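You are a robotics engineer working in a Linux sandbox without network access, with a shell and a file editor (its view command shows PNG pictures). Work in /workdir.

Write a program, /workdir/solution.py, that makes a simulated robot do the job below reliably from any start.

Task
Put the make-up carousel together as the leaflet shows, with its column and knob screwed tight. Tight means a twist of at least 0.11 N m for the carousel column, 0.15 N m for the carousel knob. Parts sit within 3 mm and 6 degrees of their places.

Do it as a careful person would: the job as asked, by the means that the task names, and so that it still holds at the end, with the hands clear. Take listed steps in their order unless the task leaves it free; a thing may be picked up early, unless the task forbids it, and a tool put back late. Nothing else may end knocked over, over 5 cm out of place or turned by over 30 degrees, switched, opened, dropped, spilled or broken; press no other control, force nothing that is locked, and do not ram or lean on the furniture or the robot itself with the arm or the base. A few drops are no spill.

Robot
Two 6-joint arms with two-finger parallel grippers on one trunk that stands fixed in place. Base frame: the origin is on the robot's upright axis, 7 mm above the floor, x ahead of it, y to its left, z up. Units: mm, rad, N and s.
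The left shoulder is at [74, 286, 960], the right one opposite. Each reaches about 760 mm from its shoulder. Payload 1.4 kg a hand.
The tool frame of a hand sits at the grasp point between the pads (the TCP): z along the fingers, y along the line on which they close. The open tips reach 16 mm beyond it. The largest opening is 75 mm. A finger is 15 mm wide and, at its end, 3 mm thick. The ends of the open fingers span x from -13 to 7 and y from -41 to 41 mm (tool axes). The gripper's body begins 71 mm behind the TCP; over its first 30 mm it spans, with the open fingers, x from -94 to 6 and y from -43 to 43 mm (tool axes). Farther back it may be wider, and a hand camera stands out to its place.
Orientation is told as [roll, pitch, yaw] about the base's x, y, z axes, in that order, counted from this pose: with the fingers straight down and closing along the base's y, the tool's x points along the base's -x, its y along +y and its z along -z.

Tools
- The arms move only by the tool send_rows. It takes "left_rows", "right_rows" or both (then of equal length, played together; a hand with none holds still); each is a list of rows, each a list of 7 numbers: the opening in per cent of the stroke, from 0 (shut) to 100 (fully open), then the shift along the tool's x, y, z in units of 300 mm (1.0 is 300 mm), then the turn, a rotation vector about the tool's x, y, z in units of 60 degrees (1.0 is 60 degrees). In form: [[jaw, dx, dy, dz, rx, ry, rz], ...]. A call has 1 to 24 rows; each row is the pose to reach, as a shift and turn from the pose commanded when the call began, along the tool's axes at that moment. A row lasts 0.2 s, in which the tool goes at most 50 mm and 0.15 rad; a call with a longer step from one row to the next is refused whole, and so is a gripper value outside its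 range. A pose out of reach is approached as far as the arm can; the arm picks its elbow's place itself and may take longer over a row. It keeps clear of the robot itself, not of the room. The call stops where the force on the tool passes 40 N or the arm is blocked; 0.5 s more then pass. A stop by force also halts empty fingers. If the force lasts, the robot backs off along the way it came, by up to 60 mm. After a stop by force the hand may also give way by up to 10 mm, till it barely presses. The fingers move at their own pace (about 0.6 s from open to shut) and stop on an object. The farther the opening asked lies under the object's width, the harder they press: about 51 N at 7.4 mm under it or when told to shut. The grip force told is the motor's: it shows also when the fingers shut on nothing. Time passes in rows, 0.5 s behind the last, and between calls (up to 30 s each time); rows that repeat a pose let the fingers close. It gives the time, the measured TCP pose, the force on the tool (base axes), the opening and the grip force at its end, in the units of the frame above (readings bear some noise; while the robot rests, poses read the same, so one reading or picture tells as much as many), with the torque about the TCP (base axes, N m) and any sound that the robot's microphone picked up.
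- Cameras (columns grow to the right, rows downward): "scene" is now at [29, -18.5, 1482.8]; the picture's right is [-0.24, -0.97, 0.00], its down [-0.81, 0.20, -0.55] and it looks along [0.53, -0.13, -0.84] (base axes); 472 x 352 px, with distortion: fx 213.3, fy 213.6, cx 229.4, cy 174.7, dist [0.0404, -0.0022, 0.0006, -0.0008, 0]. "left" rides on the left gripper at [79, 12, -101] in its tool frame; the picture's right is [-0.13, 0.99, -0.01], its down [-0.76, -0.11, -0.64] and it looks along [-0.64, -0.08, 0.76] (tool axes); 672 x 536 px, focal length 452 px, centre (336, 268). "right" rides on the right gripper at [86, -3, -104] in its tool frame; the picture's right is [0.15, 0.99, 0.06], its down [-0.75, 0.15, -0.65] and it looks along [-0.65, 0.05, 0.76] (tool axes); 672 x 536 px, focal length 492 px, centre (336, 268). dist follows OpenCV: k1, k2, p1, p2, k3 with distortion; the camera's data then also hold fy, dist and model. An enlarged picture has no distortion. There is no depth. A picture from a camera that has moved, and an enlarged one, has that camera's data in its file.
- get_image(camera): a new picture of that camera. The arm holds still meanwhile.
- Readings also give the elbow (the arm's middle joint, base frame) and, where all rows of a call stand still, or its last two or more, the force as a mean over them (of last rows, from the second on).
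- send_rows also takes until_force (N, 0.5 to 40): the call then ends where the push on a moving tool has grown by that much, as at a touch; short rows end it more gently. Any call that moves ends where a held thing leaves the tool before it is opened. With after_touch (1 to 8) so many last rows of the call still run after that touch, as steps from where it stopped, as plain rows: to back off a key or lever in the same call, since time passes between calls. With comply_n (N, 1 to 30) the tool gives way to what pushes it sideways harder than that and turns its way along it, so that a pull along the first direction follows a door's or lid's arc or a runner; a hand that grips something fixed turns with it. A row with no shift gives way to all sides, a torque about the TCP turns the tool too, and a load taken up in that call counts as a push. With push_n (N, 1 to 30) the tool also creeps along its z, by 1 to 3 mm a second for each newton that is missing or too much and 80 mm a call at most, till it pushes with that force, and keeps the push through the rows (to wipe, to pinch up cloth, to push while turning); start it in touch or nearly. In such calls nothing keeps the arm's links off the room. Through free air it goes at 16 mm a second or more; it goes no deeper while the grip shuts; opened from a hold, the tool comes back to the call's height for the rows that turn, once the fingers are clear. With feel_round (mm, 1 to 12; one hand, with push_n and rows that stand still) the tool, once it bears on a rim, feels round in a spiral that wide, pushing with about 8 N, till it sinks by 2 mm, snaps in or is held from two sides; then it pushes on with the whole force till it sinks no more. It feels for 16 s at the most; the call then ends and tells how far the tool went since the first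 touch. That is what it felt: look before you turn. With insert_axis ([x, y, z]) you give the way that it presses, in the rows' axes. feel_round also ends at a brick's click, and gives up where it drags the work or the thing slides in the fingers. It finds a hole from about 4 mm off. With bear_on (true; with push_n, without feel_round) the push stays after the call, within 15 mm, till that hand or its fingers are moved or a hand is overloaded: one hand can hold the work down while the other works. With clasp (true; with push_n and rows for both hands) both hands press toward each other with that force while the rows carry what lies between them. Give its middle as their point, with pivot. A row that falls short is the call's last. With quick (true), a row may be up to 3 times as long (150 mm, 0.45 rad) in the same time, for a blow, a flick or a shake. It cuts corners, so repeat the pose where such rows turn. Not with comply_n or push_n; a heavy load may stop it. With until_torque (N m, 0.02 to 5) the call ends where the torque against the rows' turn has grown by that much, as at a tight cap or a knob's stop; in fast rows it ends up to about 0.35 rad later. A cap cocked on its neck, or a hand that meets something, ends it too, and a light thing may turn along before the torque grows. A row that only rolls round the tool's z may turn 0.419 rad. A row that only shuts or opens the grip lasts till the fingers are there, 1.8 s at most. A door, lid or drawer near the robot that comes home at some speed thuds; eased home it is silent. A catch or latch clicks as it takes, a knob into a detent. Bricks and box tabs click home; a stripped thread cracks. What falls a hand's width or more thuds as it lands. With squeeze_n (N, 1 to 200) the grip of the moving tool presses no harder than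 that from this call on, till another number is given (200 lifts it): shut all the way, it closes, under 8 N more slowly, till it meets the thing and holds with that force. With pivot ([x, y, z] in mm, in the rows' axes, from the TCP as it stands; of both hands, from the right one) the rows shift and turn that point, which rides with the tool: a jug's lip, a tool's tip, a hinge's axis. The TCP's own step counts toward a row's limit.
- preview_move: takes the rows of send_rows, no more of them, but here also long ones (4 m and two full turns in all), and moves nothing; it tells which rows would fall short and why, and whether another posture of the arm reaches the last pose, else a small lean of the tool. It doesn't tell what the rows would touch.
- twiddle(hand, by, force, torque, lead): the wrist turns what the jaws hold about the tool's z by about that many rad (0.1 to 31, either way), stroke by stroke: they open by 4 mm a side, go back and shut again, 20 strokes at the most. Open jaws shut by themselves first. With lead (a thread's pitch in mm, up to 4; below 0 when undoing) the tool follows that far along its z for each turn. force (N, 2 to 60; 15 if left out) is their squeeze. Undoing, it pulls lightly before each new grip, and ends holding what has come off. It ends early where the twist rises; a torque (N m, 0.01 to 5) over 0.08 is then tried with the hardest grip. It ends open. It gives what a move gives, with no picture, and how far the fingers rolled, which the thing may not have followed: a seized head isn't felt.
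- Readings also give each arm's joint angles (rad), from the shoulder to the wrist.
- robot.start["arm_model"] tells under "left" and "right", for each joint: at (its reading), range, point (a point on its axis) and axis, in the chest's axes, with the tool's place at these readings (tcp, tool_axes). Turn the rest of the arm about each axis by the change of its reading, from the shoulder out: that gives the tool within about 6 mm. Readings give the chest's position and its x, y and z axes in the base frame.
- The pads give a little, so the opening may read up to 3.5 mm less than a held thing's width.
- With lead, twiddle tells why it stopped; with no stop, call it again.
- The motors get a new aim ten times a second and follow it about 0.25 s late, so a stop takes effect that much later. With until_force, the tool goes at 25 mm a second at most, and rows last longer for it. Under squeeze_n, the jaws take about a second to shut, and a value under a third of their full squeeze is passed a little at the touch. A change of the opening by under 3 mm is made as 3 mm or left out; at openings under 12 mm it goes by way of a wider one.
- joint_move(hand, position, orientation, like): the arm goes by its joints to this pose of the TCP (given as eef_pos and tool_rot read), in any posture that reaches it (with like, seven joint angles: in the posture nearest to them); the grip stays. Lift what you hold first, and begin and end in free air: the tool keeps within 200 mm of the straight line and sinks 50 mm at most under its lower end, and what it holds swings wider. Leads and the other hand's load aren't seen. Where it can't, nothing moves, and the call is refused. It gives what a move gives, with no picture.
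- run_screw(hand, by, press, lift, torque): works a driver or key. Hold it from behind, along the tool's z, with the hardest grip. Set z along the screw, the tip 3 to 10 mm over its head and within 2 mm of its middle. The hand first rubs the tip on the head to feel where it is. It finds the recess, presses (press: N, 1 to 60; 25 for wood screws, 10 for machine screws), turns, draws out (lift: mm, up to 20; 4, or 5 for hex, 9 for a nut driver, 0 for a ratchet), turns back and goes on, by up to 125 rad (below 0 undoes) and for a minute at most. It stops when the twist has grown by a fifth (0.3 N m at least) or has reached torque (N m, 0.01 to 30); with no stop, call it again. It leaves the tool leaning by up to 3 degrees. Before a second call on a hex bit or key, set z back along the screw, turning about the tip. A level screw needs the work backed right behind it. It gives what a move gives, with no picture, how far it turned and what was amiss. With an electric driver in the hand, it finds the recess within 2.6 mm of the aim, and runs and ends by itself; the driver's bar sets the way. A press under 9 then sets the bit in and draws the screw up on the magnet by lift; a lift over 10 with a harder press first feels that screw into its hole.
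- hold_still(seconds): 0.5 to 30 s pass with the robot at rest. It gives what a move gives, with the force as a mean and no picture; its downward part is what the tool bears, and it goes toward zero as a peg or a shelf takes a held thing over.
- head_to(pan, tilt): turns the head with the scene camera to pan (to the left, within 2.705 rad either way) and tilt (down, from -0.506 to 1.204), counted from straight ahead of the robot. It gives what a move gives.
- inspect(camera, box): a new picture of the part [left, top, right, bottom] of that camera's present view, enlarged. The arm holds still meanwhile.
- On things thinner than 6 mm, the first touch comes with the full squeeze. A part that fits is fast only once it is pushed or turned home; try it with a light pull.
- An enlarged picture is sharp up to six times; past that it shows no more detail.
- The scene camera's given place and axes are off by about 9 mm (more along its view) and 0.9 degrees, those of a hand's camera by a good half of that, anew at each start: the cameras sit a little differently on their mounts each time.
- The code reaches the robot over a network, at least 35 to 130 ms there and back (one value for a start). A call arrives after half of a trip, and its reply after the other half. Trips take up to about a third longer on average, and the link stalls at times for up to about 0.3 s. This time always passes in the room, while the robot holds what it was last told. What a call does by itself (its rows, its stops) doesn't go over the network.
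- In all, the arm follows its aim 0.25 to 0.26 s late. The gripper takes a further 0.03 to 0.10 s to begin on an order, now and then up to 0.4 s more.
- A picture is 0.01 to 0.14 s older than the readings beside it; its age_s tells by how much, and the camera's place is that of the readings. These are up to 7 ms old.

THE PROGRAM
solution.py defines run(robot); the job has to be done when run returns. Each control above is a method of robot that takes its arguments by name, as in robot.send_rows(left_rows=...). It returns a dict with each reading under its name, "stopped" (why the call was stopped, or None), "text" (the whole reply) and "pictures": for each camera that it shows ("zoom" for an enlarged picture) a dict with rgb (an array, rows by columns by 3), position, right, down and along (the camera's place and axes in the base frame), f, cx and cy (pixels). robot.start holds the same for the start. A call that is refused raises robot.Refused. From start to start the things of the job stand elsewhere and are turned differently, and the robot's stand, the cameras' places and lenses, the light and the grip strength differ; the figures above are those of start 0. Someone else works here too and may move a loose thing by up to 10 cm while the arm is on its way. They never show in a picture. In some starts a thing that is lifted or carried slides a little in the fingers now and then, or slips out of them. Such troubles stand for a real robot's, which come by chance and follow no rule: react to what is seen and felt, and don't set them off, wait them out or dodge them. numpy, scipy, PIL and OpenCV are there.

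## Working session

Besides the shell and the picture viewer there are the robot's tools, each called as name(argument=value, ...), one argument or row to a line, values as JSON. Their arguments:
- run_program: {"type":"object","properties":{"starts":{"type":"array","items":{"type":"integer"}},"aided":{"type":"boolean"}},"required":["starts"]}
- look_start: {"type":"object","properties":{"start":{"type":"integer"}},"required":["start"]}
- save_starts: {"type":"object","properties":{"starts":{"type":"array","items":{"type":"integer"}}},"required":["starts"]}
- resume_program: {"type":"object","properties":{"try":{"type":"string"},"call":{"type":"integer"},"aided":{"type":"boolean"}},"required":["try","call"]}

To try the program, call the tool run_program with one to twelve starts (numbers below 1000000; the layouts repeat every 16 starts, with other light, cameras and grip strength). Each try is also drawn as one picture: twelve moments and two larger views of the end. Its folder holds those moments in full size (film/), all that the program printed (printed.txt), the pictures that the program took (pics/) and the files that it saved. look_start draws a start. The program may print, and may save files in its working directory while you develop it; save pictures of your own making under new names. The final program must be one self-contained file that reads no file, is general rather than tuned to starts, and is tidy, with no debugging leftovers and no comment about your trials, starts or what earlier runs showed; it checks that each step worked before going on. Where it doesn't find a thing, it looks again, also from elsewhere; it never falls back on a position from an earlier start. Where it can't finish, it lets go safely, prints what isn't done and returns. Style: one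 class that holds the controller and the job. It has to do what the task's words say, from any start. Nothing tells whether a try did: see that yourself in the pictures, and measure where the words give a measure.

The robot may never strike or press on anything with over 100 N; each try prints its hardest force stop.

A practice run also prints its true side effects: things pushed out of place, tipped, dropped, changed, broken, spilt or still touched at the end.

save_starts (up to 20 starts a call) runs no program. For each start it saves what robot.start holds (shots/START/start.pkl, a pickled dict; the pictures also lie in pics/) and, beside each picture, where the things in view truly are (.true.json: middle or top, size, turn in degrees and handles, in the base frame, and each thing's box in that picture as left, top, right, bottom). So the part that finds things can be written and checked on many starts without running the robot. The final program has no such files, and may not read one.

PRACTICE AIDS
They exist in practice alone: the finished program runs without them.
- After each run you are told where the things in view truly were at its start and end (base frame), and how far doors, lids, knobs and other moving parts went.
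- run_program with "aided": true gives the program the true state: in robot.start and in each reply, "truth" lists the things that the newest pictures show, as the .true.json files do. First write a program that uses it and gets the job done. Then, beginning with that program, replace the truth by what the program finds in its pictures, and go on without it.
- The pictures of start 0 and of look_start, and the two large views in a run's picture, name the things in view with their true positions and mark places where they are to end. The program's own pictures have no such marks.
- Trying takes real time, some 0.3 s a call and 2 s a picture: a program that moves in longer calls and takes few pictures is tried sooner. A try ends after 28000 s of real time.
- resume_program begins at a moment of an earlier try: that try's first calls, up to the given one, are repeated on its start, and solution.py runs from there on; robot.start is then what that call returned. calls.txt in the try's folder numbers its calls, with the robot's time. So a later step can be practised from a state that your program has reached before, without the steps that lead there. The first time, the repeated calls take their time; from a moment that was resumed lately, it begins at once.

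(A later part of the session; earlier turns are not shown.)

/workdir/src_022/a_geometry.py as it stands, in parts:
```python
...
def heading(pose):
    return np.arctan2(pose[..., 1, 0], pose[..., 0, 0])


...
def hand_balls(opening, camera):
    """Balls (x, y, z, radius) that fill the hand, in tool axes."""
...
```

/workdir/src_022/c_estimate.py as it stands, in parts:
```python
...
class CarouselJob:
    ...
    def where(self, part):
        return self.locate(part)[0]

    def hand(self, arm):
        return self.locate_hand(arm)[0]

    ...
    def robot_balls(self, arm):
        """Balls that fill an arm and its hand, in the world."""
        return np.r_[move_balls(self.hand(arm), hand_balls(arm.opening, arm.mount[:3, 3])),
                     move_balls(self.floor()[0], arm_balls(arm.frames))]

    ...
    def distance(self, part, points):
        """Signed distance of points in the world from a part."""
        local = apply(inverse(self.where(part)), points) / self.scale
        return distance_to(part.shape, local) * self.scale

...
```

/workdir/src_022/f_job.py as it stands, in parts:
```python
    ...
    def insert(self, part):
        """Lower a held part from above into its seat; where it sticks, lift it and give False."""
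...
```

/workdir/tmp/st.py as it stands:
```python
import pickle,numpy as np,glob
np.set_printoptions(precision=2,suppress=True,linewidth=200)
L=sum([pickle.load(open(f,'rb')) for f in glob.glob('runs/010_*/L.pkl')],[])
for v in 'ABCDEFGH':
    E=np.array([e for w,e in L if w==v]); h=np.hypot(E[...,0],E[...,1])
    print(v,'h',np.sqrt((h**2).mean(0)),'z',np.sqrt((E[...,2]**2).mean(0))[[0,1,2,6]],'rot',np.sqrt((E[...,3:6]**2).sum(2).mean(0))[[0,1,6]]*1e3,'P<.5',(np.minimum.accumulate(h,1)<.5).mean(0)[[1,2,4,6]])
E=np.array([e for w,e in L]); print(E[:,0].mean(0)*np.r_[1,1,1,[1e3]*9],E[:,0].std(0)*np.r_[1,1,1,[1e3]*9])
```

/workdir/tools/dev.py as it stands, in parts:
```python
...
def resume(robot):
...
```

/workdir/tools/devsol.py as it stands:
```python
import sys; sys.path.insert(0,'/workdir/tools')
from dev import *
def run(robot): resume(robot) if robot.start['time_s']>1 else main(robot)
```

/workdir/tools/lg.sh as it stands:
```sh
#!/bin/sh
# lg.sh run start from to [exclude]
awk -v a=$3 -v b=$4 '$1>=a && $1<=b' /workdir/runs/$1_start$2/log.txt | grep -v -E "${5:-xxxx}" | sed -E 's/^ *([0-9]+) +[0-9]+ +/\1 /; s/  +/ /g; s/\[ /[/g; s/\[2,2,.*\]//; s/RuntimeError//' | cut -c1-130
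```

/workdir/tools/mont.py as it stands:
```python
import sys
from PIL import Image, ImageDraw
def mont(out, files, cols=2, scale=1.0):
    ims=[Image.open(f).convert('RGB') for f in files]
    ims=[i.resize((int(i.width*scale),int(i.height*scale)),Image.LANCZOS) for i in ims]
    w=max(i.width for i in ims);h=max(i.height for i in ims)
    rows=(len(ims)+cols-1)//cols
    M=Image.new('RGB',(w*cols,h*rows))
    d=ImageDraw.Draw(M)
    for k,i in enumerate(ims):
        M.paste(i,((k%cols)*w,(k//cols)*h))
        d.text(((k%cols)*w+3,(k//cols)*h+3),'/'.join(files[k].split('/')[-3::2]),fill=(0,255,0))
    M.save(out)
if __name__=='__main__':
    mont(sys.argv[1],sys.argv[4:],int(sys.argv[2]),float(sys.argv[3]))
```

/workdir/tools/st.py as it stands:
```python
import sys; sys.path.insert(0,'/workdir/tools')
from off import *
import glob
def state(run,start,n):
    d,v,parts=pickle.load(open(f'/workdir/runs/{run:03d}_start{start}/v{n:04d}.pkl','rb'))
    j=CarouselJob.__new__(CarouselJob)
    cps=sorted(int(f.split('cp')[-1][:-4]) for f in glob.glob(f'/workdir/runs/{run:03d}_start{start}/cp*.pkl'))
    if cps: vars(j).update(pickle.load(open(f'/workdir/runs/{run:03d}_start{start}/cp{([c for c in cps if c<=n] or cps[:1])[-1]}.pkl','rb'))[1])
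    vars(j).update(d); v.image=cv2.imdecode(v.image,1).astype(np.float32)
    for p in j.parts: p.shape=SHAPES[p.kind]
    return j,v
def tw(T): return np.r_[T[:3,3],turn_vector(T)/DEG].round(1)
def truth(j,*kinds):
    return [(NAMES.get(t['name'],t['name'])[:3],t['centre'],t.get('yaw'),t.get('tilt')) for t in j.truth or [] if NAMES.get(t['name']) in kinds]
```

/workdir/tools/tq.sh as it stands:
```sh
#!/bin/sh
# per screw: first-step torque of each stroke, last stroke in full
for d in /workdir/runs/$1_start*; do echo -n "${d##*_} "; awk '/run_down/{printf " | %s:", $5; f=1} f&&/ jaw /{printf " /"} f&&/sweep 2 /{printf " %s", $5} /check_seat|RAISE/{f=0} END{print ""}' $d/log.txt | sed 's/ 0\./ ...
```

```bash
cd /workdir && grep -E 'TEXT|JOINTS' runs/023_start14/log.txt | head -6 | cut -c1-480; tools/lg.sh 022 7 380 404 | head -16; tools/lg.sh 022 15 338 400 'settled' | head -24
```

```text
  19   36  TEXT left hand out of reach, approached as far as the arm can: row 7 (row 7: the arm would meet the robot's body; short by 3.0 mm and 0.087 rad)
  19   36  JOINTS [ 1.13 -0.02  2.31  1.01  0.74 -1.15] [-1.16  0.21  1.27  1.66 -0.   -0.04]
  39   53  TEXT left hand out of reach, approached as far as the arm can: row 8 (row 8: the arm would meet the robot's body; short by 22.0 mm and 0.105 rad)
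  39   53  JOINTS [-0.74  0.1   2.24  0.47 -0.47 -0.96] [-1.16  0.21  1.27  1.66 -0.   -0.04]
  62   80  TEXT left hand out of reach, approached as far as the arm can: row 15 (row 15: the arm would meet the robot's body; short by 5.0 mm and 0.087 rad)
  62   80  JOINTS [-0.19  0.05  2.33  0.96 -0.35  0.79] [-1.16  0.21  1.27  1.66 -0.   -0.04]
380 look r 0.3 low50 div66 div62 div67(3.3,5d) div52 upp53 cup79 cup58
380 offset sits [-1.8 -1.5 0.7 -0.6 1.6 1.7]
380 CHECKPOINT lay_on ('divider',) True cpu 32
380 lay_on divider
380 take divider #2
380 pick divider view #2
380 reach_for right divider [4.8 -0. 45.3] 15.60
382 look r 0.7 div45 div66 upp63 hol!41
388 settled 4 [0.5 -0.6 -0.4] 0.4d lag [-2. 1. -2.] room 0.87
389 look r 0.6 div55 div70 upp66 hol!40
396 settled 6 [0.6 0.4 0.4] 0.2d lag [-1. 0. -2.] room 0.84
397 jaw 2.9 6.1
398 jaw 2.8 16.3
399 look r 0.3 div*58(31.8,33d) upp60 hol!38
400 lift [-2.5 0.6 -4.9]
401 lift [0.1 -0.2 -0.7]
338 look r 0.5 low68 div65 div49 div60 div65(1.6,2d) div60 col61
338 check_seat divider right 0
338 offset sits [0. 0.1 -0.6 0. -0. 0.7]
338 CHECKPOINT lay_on ('divider',) True cpu 30
338 lay_on divider
338 take divider #2
338 pick divider view #2
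338 reach_for right divider [3.2 -0. 44. ] 14.77
340 look r 0.8 low73 div56(6.5,1d) div68 col69 upp72 kno69 hol47
344 look r 0.6 low71 div61(5.3,2d) div64 col73 upp66 kno71 hol47
347 jaw 2.4 31.0
348 jaw 2.4 31.9
349 look r 1.0 div*60(14.3,10d) div55 col74 kno66 hol49
350 lift [-3. -0.4 -5.8]
351 lift [0.4 -0.5 1.6]
352 lift [-0.5 -0.1 -0.5]
353 look r 0.8 low69 div*78(4.5,3d) div67 col70 upp69 kno72 hol51
353 bring_over divider #2 51.63
354 insert divider
355 look r 0.9 low70 div64 div68 div57 div*72 div59 col65 upp74 cup77 hol62
356 look H div*64(2.4,0d) low75
359 look r 1.0 low69 div60 div61 div*72 div61 col67 upp77 cup77
360 look H div*?76 low74
373 offset insert [0.2 -0.1 26.6 -0.7 0.6 0.1]
```

```bash
cd /workdir && python tools/mont.py tmp/a.png 3 0.5 runs/022_start7/o0382.jpg runs/022_start7/o0399.jpg runs/022_start15/o0344.jpg runs/022_start15/o0349.jpg runs/022_start15/o0359.jpg runs/022_start15/o0360.jpg; sed -n 95,223p src/b_vision.py
```

```text
    beside = (normals[:, ::-1] * (1, -1))[:, None]
    colours = sum(sample(view.image, line + k * beside) for k in (-1, 0, 1)) / 3
    slope = length(colours[:, 2:] - colours[:, :-2]) * in_picture(view, line[:, 1:-1], 1)
    before, here, after = slope[:, :-2], slope[:, 1:-1], slope[:, 2:]
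    offsets = offsets[2:-2]
    nearby = cv2.dilate(slope, np.ones((1, 11)))[:, 1:-1]
    peak = (here >= before) & (here > after) & (here > np.maximum(2.5, 0.12 * nearby))
    exact = offsets + 0.25 * (before - after) / np.minimum(before - 2 * here + after, -1e-6)
    index = np.arange(len(offsets))
    left = np.maximum.accumulate(np.where(peak, index, -999), axis=1)
    right = np.minimum.accumulate(np.where(peak, index, 999)[:, ::-1], axis=1)[:, ::-1]
    nearest = np.where(index - left < right - index, left, right).clip(0, index[-1])
    return (np.take_along_axis(np.where(peak, exact, 99), nearest, 1),
            np.take_along_axis(peak * here / (here + 3), nearest, 1))


def snap(view, edges, pose, root, starts, widths):
    """Slide an outline onto the picture's edges from each start; keep the best.

    The outline's twist and growth are root @ u, where u has a unit normal prior.
    """
    origin = starts[0]
    change = root @ origin
    pixels, normals, slopes = edge_geometry(view, edges, displaced(pose, change))
    slopes = slopes @ root
    reach = int(min(np.abs((starts - origin) @ slopes.T).max() + 2.5 * widths[0] + 1, 20))
    offsets, strengths = nearest_edges(view, pixels, normals, reach)
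    rows, u = np.arange(len(edges)), starts.copy()
    products = (slopes[:, :, None] * slopes[:, None]).reshape(len(edges), -1)
    independent = min(1.0, 60 / len(edges))
    for width in widths:
        expected = (u - origin) @ slopes.T
        column = np.round((expected + reach) * 2).astype(int).clip(0, 4 * reach)
        miss = offsets[rows, column] - expected
        weight = strengths[rows, column] / (1 + (miss / width) ** 2) ** 2
        trust = weight * independent / (0.6 * width) ** 2
        information = (trust @ products).reshape(-1, 7, 7) + np.eye(7)
        u += np.linalg.solve(information, ((trust * miss) @ slopes - u)[..., None])[..., 0]
    scores = weight.mean(1) - (u * u).sum(1) / (4 * len(edges) * independent)
    best = scores.argmax()
    return Record(u=u[best], information=information[best], score=scores[best],
                  weights=weight[best])


def displaced(pose, change):
    """The pose after twists in its own frame, with its axes stretched by the growth."""
    out = pose @ motion(change[..., :6])
    out[..., :3, :3] *= 1 + change[..., 6, None, None]
    return out


def fit_outline(view, edges_at, pose, spread, random):
    """Find an outline in a picture, near the pose expected in the camera's frame.

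    edges_at gives its visible edge points at a pose; spread is the covariance of
    its twist and growth. Gives None where too little of it is in sight.
    """
    edges = edges_at(pose)
    if len(edges) < 12:
        return None
    root = np.linalg.cholesky(spread)
    slopes = edge_geometry(view, edges, pose)[2] @ root
    squares, axes = np.linalg.eigh(slopes.T @ slopes / len(edges))

    def around(centres, pixels, count):
        """Guesses near the centres that move the outline by about so many pixels."""
        steps = random.normal(size=(count, len(centres), 7)) / np.sqrt(1 + squares / pixels ** 2)
        steps[0] = 0
        return (centres + steps @ axes.T).reshape(-1, 7)

    guesses = np.zeros((1, 7))
    if squares[-1] > 9:
        few = thinned(edges, 70)
        count = int(np.clip(40 * np.sqrt(1 + squares / 9).prod(), 200, 4000))
        pool = around(guesses, 1e3, count) * 1.2
        for blur, keep in ((4, 24), (4, 12), (1.5, 6), (1.5, 3)):
            match = edge_match(view, few, displaced(pose, pool @ root.T), blur)
            pool = pool[np.argsort(0.004 * (pool * pool).sum(1) - match)[:200]]
            guesses = []
            while len(pool) and len(guesses) < keep:
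                guesses.append(pool[0])
                pool = pool[((pool - pool[0]) @ axes) ** 2 @ squares > blur ** 2 + 4]
            guesses = np.array(guesses)
            pool = around(guesses, blur, 50)
    pixels = min(2.5, np.sqrt(squares[-1]))
    best = max((snap(view, thinned(edges, 200), pose, root, around(guess[None], 2 * pixels, 40),
                     (3, 2, 1.5, 1, 1, 0.8)) for guess in guesses), key=lambda fit: fit.score)
    if (best.u @ axes) ** 2 @ squares > 4:
        edges = edges_at(pose @ motion((root @ best.u)[:6]))
        if len(edges) < 12:
            return None
    best = snap(view, edges, pose, root, around(best.u[None], pixels / 2, 16), (1.5, 1, 0.8, 0.8))
    best = snap(view, edges, pose, root, best.u[None], (0.8, 0.8, 0.8))
    unroot = np.linalg.inv(root)
    return Record(score=best.score, weights=best.weights, edges=edges,
                  pose=displaced(pose, root @ best.u), pull=unroot.T @ best.information @ best.u,
                  information=unroot.T @ (best.information - np.eye(7)) @ unroot)


MAP_CELL, MAP_CORNER = 3, np.array([150, -800])
MAP_POINTS = np.dstack([*(np.indices((280, 500)) * MAP_CELL + MAP_CORNER[:, None, None]),
                        np.zeros((280, 500))])


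def on_map(values, points):
    """A table map's values under points in the world."""
    cells = ((points[..., :2] - MAP_CORNER) / MAP_CELL).round().astype(int)
    cells = cells.clip(0, np.array(values.shape) - 1)
    return values[cells[..., 0], cells[..., 1]]


def tints(colours):
    """Brightness, redness and blueness of colours, on log scales."""
    logs = np.log(colours + 4)
    return np.stack([logs[..., 1], logs[..., 0] - logs[..., 1], logs[..., 2] - logs[..., 1]], -1)


def has_colour(colour, tint):
    """Which tints, counted from the table's, can belong to a part of that colour."""
    bright, red, blue = np.moveaxis(tint, -1, 0)
    if colour == "pink":
        return (red > 0.11) & (blue > 0) & (bright > -1)
    if colour == "plum":
        return (red > 0.14) & (red + blue > 0.1) & (blue > -0.3) & (bright < -0.2)
    if colour == "gold":
        return (blue < -0.18) & (red + blue < 0)
    if colour == "table":
        return (abs(red + bright / 10) < 0.07) & (abs(blue) < 0.11) & (abs(bright + 0.35) < 0.55)
    return (red < 0.15) & (blue > -0.15) & (bright > -1)
```

View /workdir/tmp/a.png

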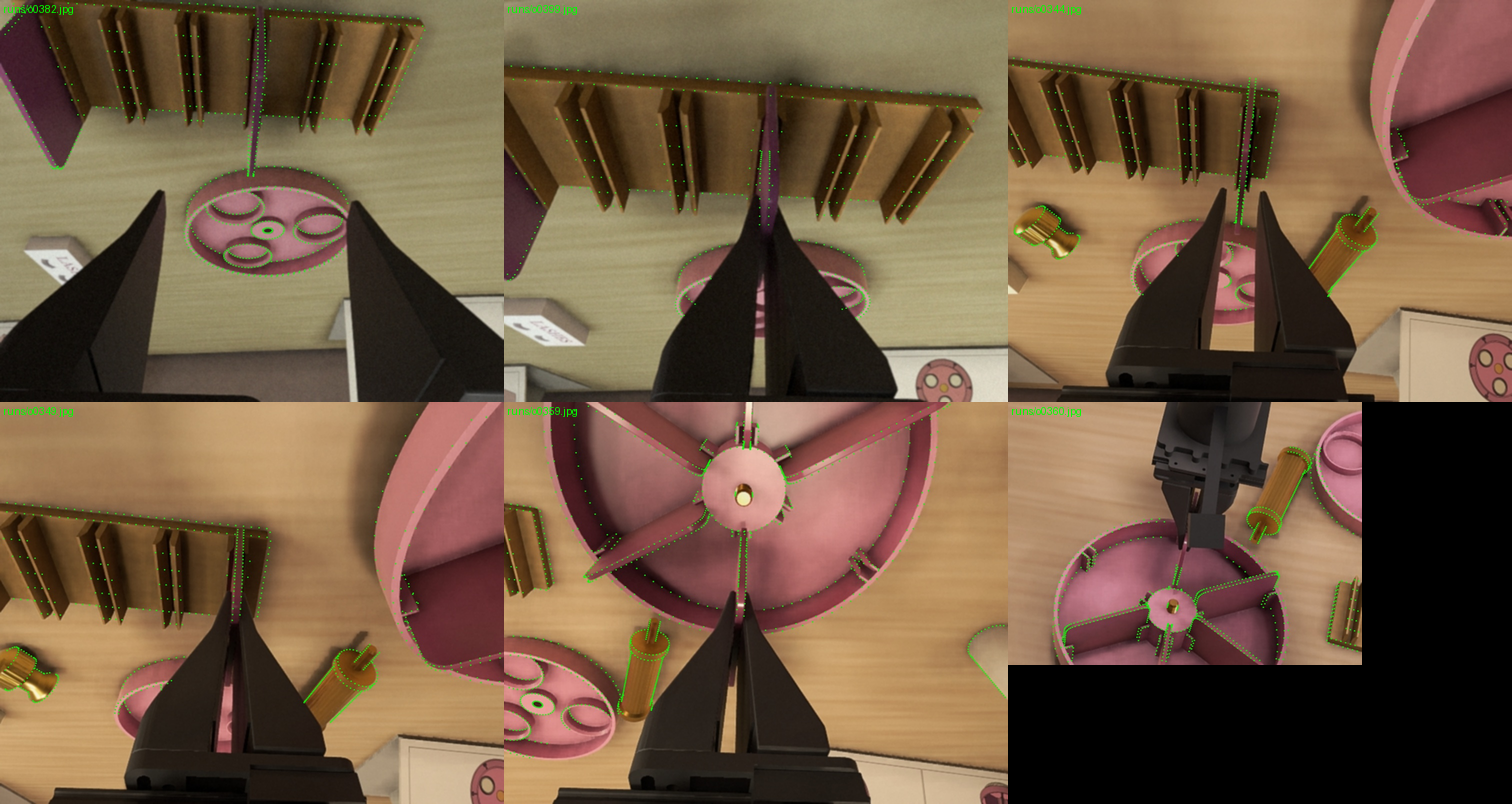

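```bash
cd /workdir && tools/lg.sh 022 2 66 80 'look' | head -12; echo; tools/lg.sh 022 2 640 676 | head -22; echo; tools/lg.sh 022 6 690 716 | head -20; echo;  tools/lg.sh 022 12 690 900 'sweep|settled|jaw' | grep -E 'offset|CHECKP|screw|upp[0-9]+\(' | head -20
```

```text
66 take foot #1
66 pick foot view #2
66 reach_for right foot [-1.3 0.8 38.6] 38.18
72 settled 2 [-1.1 -0. -0.9] 0.3d lag [1. 1. -1.] room 0.57
75 settled 1 [0.4 0.6 0.9] 0.1d lag [-0. -1. -3.] room 0.66
76 jaw 14.8 27.8
77 lift [-1.2 0.1 -7.2]
78 lift [-3.4 -1. -9.4]
79 RAISE ('the right arm was stopped: stopped in row 5 (right hand): the held thing left the tool; the commanded pose is now the m
79 PRINT Trouble: the right arm was stopped: stopped in row 5 (right hand): the held thing left the tool; the commanded pose is no
79 recover
79 survey

641 sweep 30 0.18 7.7 [-1. 2. -4.] 
645 sweep 32 -0.09 0.1 [-1. -2. -7.] 
646 settled 1 [-0.3 -1.2 -2. ] 0.6d lag [2. 1. 4.] room 0.13
647 jaw 27.7 52.0
648 sweep 2 1.21 51.6 [-4. 1. -2.] 
658 look r 0.2 low67 div62 div54 div57 div64 div53 div68 col71 cup60 cup66
658 check_seat column right
658 offset sits [-0.4 -0.1 0.8 0.1 0.2 -0. ]
658 CHECKPOINT screw ('column',) True cpu 44
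658 lay_on upper tier
658 take upper tier #2
658 pick upper tier view #2
658 reach_for right upper tier [-60.7 -33.1 23.2] 17.16
661 look r 0.2 upp68 hol50
664 settled 1 [0.1 0.5 0. ] 0.1d lag [0. -0. -1.] room 0.45
665 look r 0.2 upp68 hol51
676 settled 10 [0.7 -0.6 2. ] 0.7d lag [-9. 6. -26.] room 0.53

692 look l 0.5 low53 div53 div58 div57 col64
695 settled 1 [-0.6 -0. -1.9] 0.7d lag [1. -1. 0.] room 0.21
696 look l 0.4 foo55 low50 div58 div54 div!73 col66
697 look H div54
699 settled 1 [0.1 0.4 -0.4] 0.3d lag [0. -2. -0.] room 0.31
700 jaw 2.3 57.3
700 run_down right knob
700 reach_for right knob [0.2 -1.5 41. ] 49.34 [45 0]
703 look r 6.9 upp54 kno71(3.0,0d) cup60 cup63 cup60
715 settled 10 [16.5 10. 0.9] 4.7d lag [-9. -5. -23.] room 0.01
716 look r 1.8 upp44 kno71 cup65

694 offset insert [2.4 2.1 7.4 2.5 -1.6 -0.9]
699 offset sits [-0.4 0.2 8.1 0.2 0.2 0.6]
699 CHECKPOINT lay_on ('knob',) True cpu 48
699 screw knob
816 offset sits [0. 0.1 0.7 0.2 0.3 -0. ]
816 CHECKPOINT screw ('knob',) True cpu 54
853 offset insert [2.8 -25.9 4.1 -6.9 -0.1 -0.2]
853 offset insert [2.8 -25.9 4.1 -6.9 -0.1 -0.2]
883 offset insert [4.3 -25.3 5.3 -7.9 -1.3 -0.3]
883 offset insert [4.3 -25.3 5.3 -7.9 -1.3 -0.3]
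```

```bash
cd /workdir && tools/lg.sh 022 12 816 862 'sweep|settled|jaw|lift' | sed 's/ div[!?]*[0-9]*\(([^)]*)\)*//g' | head -24; cat > tmp/w4.py <<'E'
import sys; sys.path.insert(0,'tools')
from st import *
import glob
last=None
for f in sorted(glob.glob('runs/022_start12/v*.pkl')):
    n=int(f[-8:-4])
    if n<600: continue
    j,v=state(22,12,n); t=dict((a[0],a[2]) for a in truth(j,'upper tier','lower tier'))
    r=(t.get('low'),t.get('upp'),round(heading(j.where(j.lower))/DEG),round(heading(j.where(j.upper))/DEG))
    if r!=last: print(n,r,end=' ')
    last=r
print(j.truth[0])
E
python tmp/w4.py | cut -c1-1500
```

```text
816 look r 0.3 upp!38 kno67 cup62 cup52
816 check_seat knob right
816 offset sits [0. 0.1 0.7 0.2 0.3 -0. ]
816 CHECKPOINT screw ('knob',) True cpu 54
816 lay_on cup
816 take cup #3
816 pick cup view #2
818 reach_for left cup [0. 6.3 52.4] 57.28
820 look l 0.3 foo44 low52 col68 cup66 cup79 cup88
823 look l 0.5 low56 col73 cup60 cup60 cup80
829 look l 0.6 col71 cup*57 cup89
829 bring_over cup #3 36.89
830 insert cup
831 look l 2.4 upp42 kno66 cup*58
832 look H cup*75(1.7,1d) upp!40
836 look l 0.8 upp48 kno68 cup*62
837 look H cup*90 upp45
845 wiggle left 3
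848 wiggle left 6
853 offset insert [2.8 -25.9 4.1 -6.9 -0.1 -0.2]
853 offset insert [2.8 -25.9 4.1 -6.9 -0.1 -0.2]
854 insert cup
855 look l 0.0 upp!20 kno!57 cup*49(18.3,22d)
856 look H cup*?88 upp!26
606 (-75.0, 98.0, -75, -51) 613 (-75.0, 100.0, -75, -52) 615 (-75.0, 105.0, -75, -45) 634 (-75.0, 105.0, -75, -44) 663 (-75.0, 105.0, -74, -44) 669 (-75.0, 105.0, -73, -44) 699 (-75.0, 106.0, -73, -44) 701 (-75.0, 106.0, -72, -43) 712 (-74.0, 139.0, -72, -43) 816 (-74.0, 138.0, -72, -43) 823 (-74.0, 138.0, -73, -44) 831 (-74.0, 138.0, -74, -44) 855 (-73.0, 139.0, -74, -44) 861 (-73.0, 140.0, -74, -44) 862 (-73.0, 140.0, -75, -45) 885 (-72.0, 141.0, -75, -45) 886 (-71.0, 141.0, -75, -45) 891 (-71.0, 141.0, -79, -49) 910 (-66.0, 146.0, -79, -49) 914 (-66.0, 146.0, -83, -53) 931 (-66.0, 146.0, -88, -58) 935 (-66.0, 146.0, -87, -58) 948 (-65.0, 147.0, -87, -58) 949 (-65.0, 147.0, -86, -57) 953 (-65.0, 147.0, -86, -56) 956 (-65.0, 147.0, -87, -57) 997 (-65.0, 147.0, -87, -58) {'name': 'carousel foot', 'centre': [401.0, -138.0, 759.0], 'size': [142.0, 142.0, 47.0], 'yaw': -79.0, 'tilt': 0, 'foot_top_z': [735.0, 782.0]}
```

```bash
cd /workdir && tools/lg.sh 022 12 699 714 | cut -c1-110; cat > tmp/w5.py <<'E'
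import sys; sys.path.insert(0,'tools')
from st import *
import re
for s in (0,2,3,4,6,8,12,13):
    L=open(f'runs/022_start{s}/log.txt').read(); n=int(re.findall(r'(\d+) +\d+ +run_down \w+ knob',L)[0])
    m=min(k for k in (int(f[-8:-4]) for f in glob.glob(f'runs/022_start{s}/v*.pkl')) if k>n)
    j,v=state(22,s,m); a=j.arms[0]; b=j.robot_balls(a); g=j.distance(j.upper,b[:,:3])-b[:,3]
    print(s,g.min().round(),hand_balls(3,a.mount[:3,3])[g.argmin()],'tilt',round(np.arccos(-j.hand(a)[2,2])/DEG))
E
python tmp/w5.py
```

```text
699 look l 0.1 kno52(2.1,1d)
699 check_seat knob left 6
699 offset sits [-0.4 0.2 8.1 0.2 0.2 0.6]
699 CHECKPOINT lay_on ('knob',) True cpu 48
699 screw knob
699 reach_for left divider [-29.7 0. 39.5] 20 [6.5 65. ]
701 look l 0.5 low62 div74 div56 div56 col69
705 settled 2 [-0.1 -0.4 0.3] 0.5d lag [1. -0. -0.] room 0.40
706 look l 0.5 foo64 low51 div68 div55 div53 col67
708 settled 1 [0.6 -0.1 -0. ] 0.3d lag [-1. -0. -1.] room 0.43
709 jaw 2.0 54.8
709 run_down right knob
709 reach_for right knob [0. 0. 38.6] 45.43 [45 0]
712 look r 0.3 upp!39 kno64 cup61
0 20.0 [-67.  -12.5 -46.   11. ] tilt 70
2 21.0 [-67.   12.5 -46.   11. ] tilt 70
3 21.0 [-67.  -12.5 -46.   11. ] tilt 70
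4 21.0 [-67.   12.5 -46.   11. ] tilt 70
6 21.0 [-67.   12.5 -46.   11. ] tilt 70
8 21.0 [-67.  -12.5 -46.   11. ] tilt 70
12 21.0 [-67.  -12.5 -46.   11. ] tilt 70
13 21.0 [-67.  -12.5 -46.   11. ] tilt 70
```

```bash
cd /workdir
sed -n 1,40p src/a_geometry.py | grep -n -E "import|class|Record|^[A-Z]|\"\"\"" | head -30; grep -n "^def \|^[A-Z_, ]* =" src/a_geometry.py | sed -n 1,48p | cut -c1-100; grep -n "^def " src/b_vision.py;  grep -n "def edge_match" -A16 src/b_vision.py; grep -n "def spaced" -A10 src/*.py | cut -d- -f3-
```

```text
1:"""Put the make-up carousel together with two soft arms and three cameras.
3:One Kalman filter holds the errors of the arms and cameras, the table's height,
7:Lengths are in mm, angles in rad. Poses are 4x4 matrices; twists are
9:"""
10:import itertools
11:from types import SimpleNamespace as Record
13:import cv2
14:import numpy as np
15:from scipy.spatial.distance import cdist
16:from scipy.spatial.transform import Rotation
18:DEG = np.pi / 180
19:UP = np.array([0.0, 0.0, 1.0])
25:    """Translations; the arguments may be arrays."""
33:    """Rotations about the axis 'x', 'y' or 'z'; the angle may be an array."""
18:DEG = np.pi / 180
19:UP = np.array([0.0, 0.0, 1.0])
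24:def shift(x=0.0, y=0.0, z=0.0):
32:def turn(axis, angle):
42:def inverse(pose):
46:def apply(pose, points):
51:def length(vectors):
55:def unit(vectors):
59:def wrap(angle, period=2 * np.pi):
63:def motion(twist):
76:def turn_vector(pose):
80:def adjoint(pose):
88:def swing(source, target, point):
95:def spins(count):
100:def heading(pose):
104:def straight(start, end, count):
112:def spaced(poses, distance, count):
121:def grid(*axes):
128:JOINT_AXES = "zyyyxz"
129:UPPER_ARM, FOREARM, WRIST = 264.0, 252.3, 74.0
130:LINKS = [shift(), shift(x=20), shift(z=UPPER_ARM), shift(z=FOREARM), shift(z=WRIST), shift()]
131:TOOL = shift(44, 0, 166.6)
132:TOOL_DOWN = turn("y", np.pi)
133:JOINT_LOW = np.array([-1.5, -0.65, 0.24, -1.28, -1.52, -2.04])
134:JOINT_HIGH = np.array([1.5, 2.04, 2.6, 1.76, 1.52, 2.04])
135:JOINT_USUAL = np.array([0, 0.5, 1.26, 0.74, 0, 0])
136:LINK_WEIGHTS = np.array([13.7, 9.8, 7.8, 5.9])
137:STROKE = 74.9
140:FINGER_OUTSIDE = np.array([(6.2, 21.1, -44), (6, 7.6, -11.5), (5.8, 2.9, 15.5)])
141:FINGER_BACK = np.array([(6, 0.1, 16), (-5, 0, 16), (-17.7, 0.1, 2.1), (-48.5, 2.1, -32)])
145:JOINT_ERRORS = 0.01 * np.array([
153:BUILD_ERRORS = [(1, 0, 1), (1, 1, 0.5), (2, 2, 0.7), (2, 5, 0.004), (3, 2, 0.7), (5, 2, 1),
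157:BASE_ERRORS, ELBOW_SLACK = np.array([11, 4, 4, 0.004, 0.016, 0.015]), 0.15
159:DRIFT = np.array([0.45, 0.45, 0.45, 0.0017, 0.0017, 0.0017])
162:def read_pose(reply, name):
169:def joint_frames(base, joints):
177:def joints_for(base, tool):
194:def joint_room(joints):
199:def within_reach(base, tool):
206:def error_twists(frames, joints, directions):
228:def base_error(joints, twist):
244:def hand_balls(opening, camera):
261:def arm_balls(frames):
269:def backed_off(hand, away):
277:def lean_costs(hands):
282:def move_balls(pose, balls):
289:def segment_edge(start, end, spacing=3.0):
297:def circle_edge(radius, z, x=0.0):
5:def camera_pose(picture):
12:def make_view(picture, arm=None):
20:def project(view, points):
25:def in_picture(view, pixels, border=3):
29:def sample(image, pixels):
34:def edge_directions(image):
45:def edge_field(view, blur):
53:def edge_match(view, edges, poses, blur):
74:def thinned(rows, count):
79:def edge_geometry(view, edges, pose):
91:def nearest_edges(view, pixels, normals, reach):
111:def snap(view, edges, pose, root, starts, widths):
139:def displaced(pose, change):
146:def fit_outline(view, edges_at, pose, spread, random):
199:def on_map(values, points):
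206:def tints(colours):
212:def has_colour(colour, tint):
53:def edge_match(view, edges, poses, blur):
54-    """How well the edge points lie on the picture's edges, for each of the poses."""
55-    count = len(edges)
56-    ends = np.r_[edges[:, :3], edges[:, :3] + edges[:, 3:]]
57-    ends = np.c_[ends, np.ones(2 * count)].T.astype(np.float32)
58-    lens = np.array([[view.f, 0, view.centre[0]], [0, view.f, view.centre[1]], [0, 0, 1]])
59-    scores = []
60-    for first in range(0, len(poses), 1000):
61-        rows = (lens @ poses[first:first + 1000, :3]).astype(np.float32)
62-        depth = np.maximum(rows[:, 2] @ ends, 1)
63-        u, v = rows[:, 0] @ ends / depth, rows[:, 1] @ ends / depth
64-        du, dv = u[:, count:] - u[:, :count], v[:, count:] - v[:, :count]
65-        square = du * du + dv * dv + 1e-9
66-        cosine, sine = (du * du - dv * dv) / square, 2 * du * dv / square
67-        field = cv2.remap(edge_field(view, blur), u[:, :count], v[:, :count], cv2.INTER_NEAREST)
68-        scores.append((field[..., 0] * cosine + field[..., 1] * sine
69-                       + field[..., 2] * (2 * cosine * cosine - 1)
src/a_geometry.py:112:def spaced(poses, distance, count):
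    """Up to count of the poses, the first ones that lie so far from each other."""
    chosen = []
    while len(poses) and len(chosen) < count:
        chosen.append(poses[0])
        poses = poses[length((poses - poses[0])[:, :3, 3]) > distance]
    return chosen


def grid(*axes):
    """All combinations of the axes' values, as one flat array for each axis."""
```

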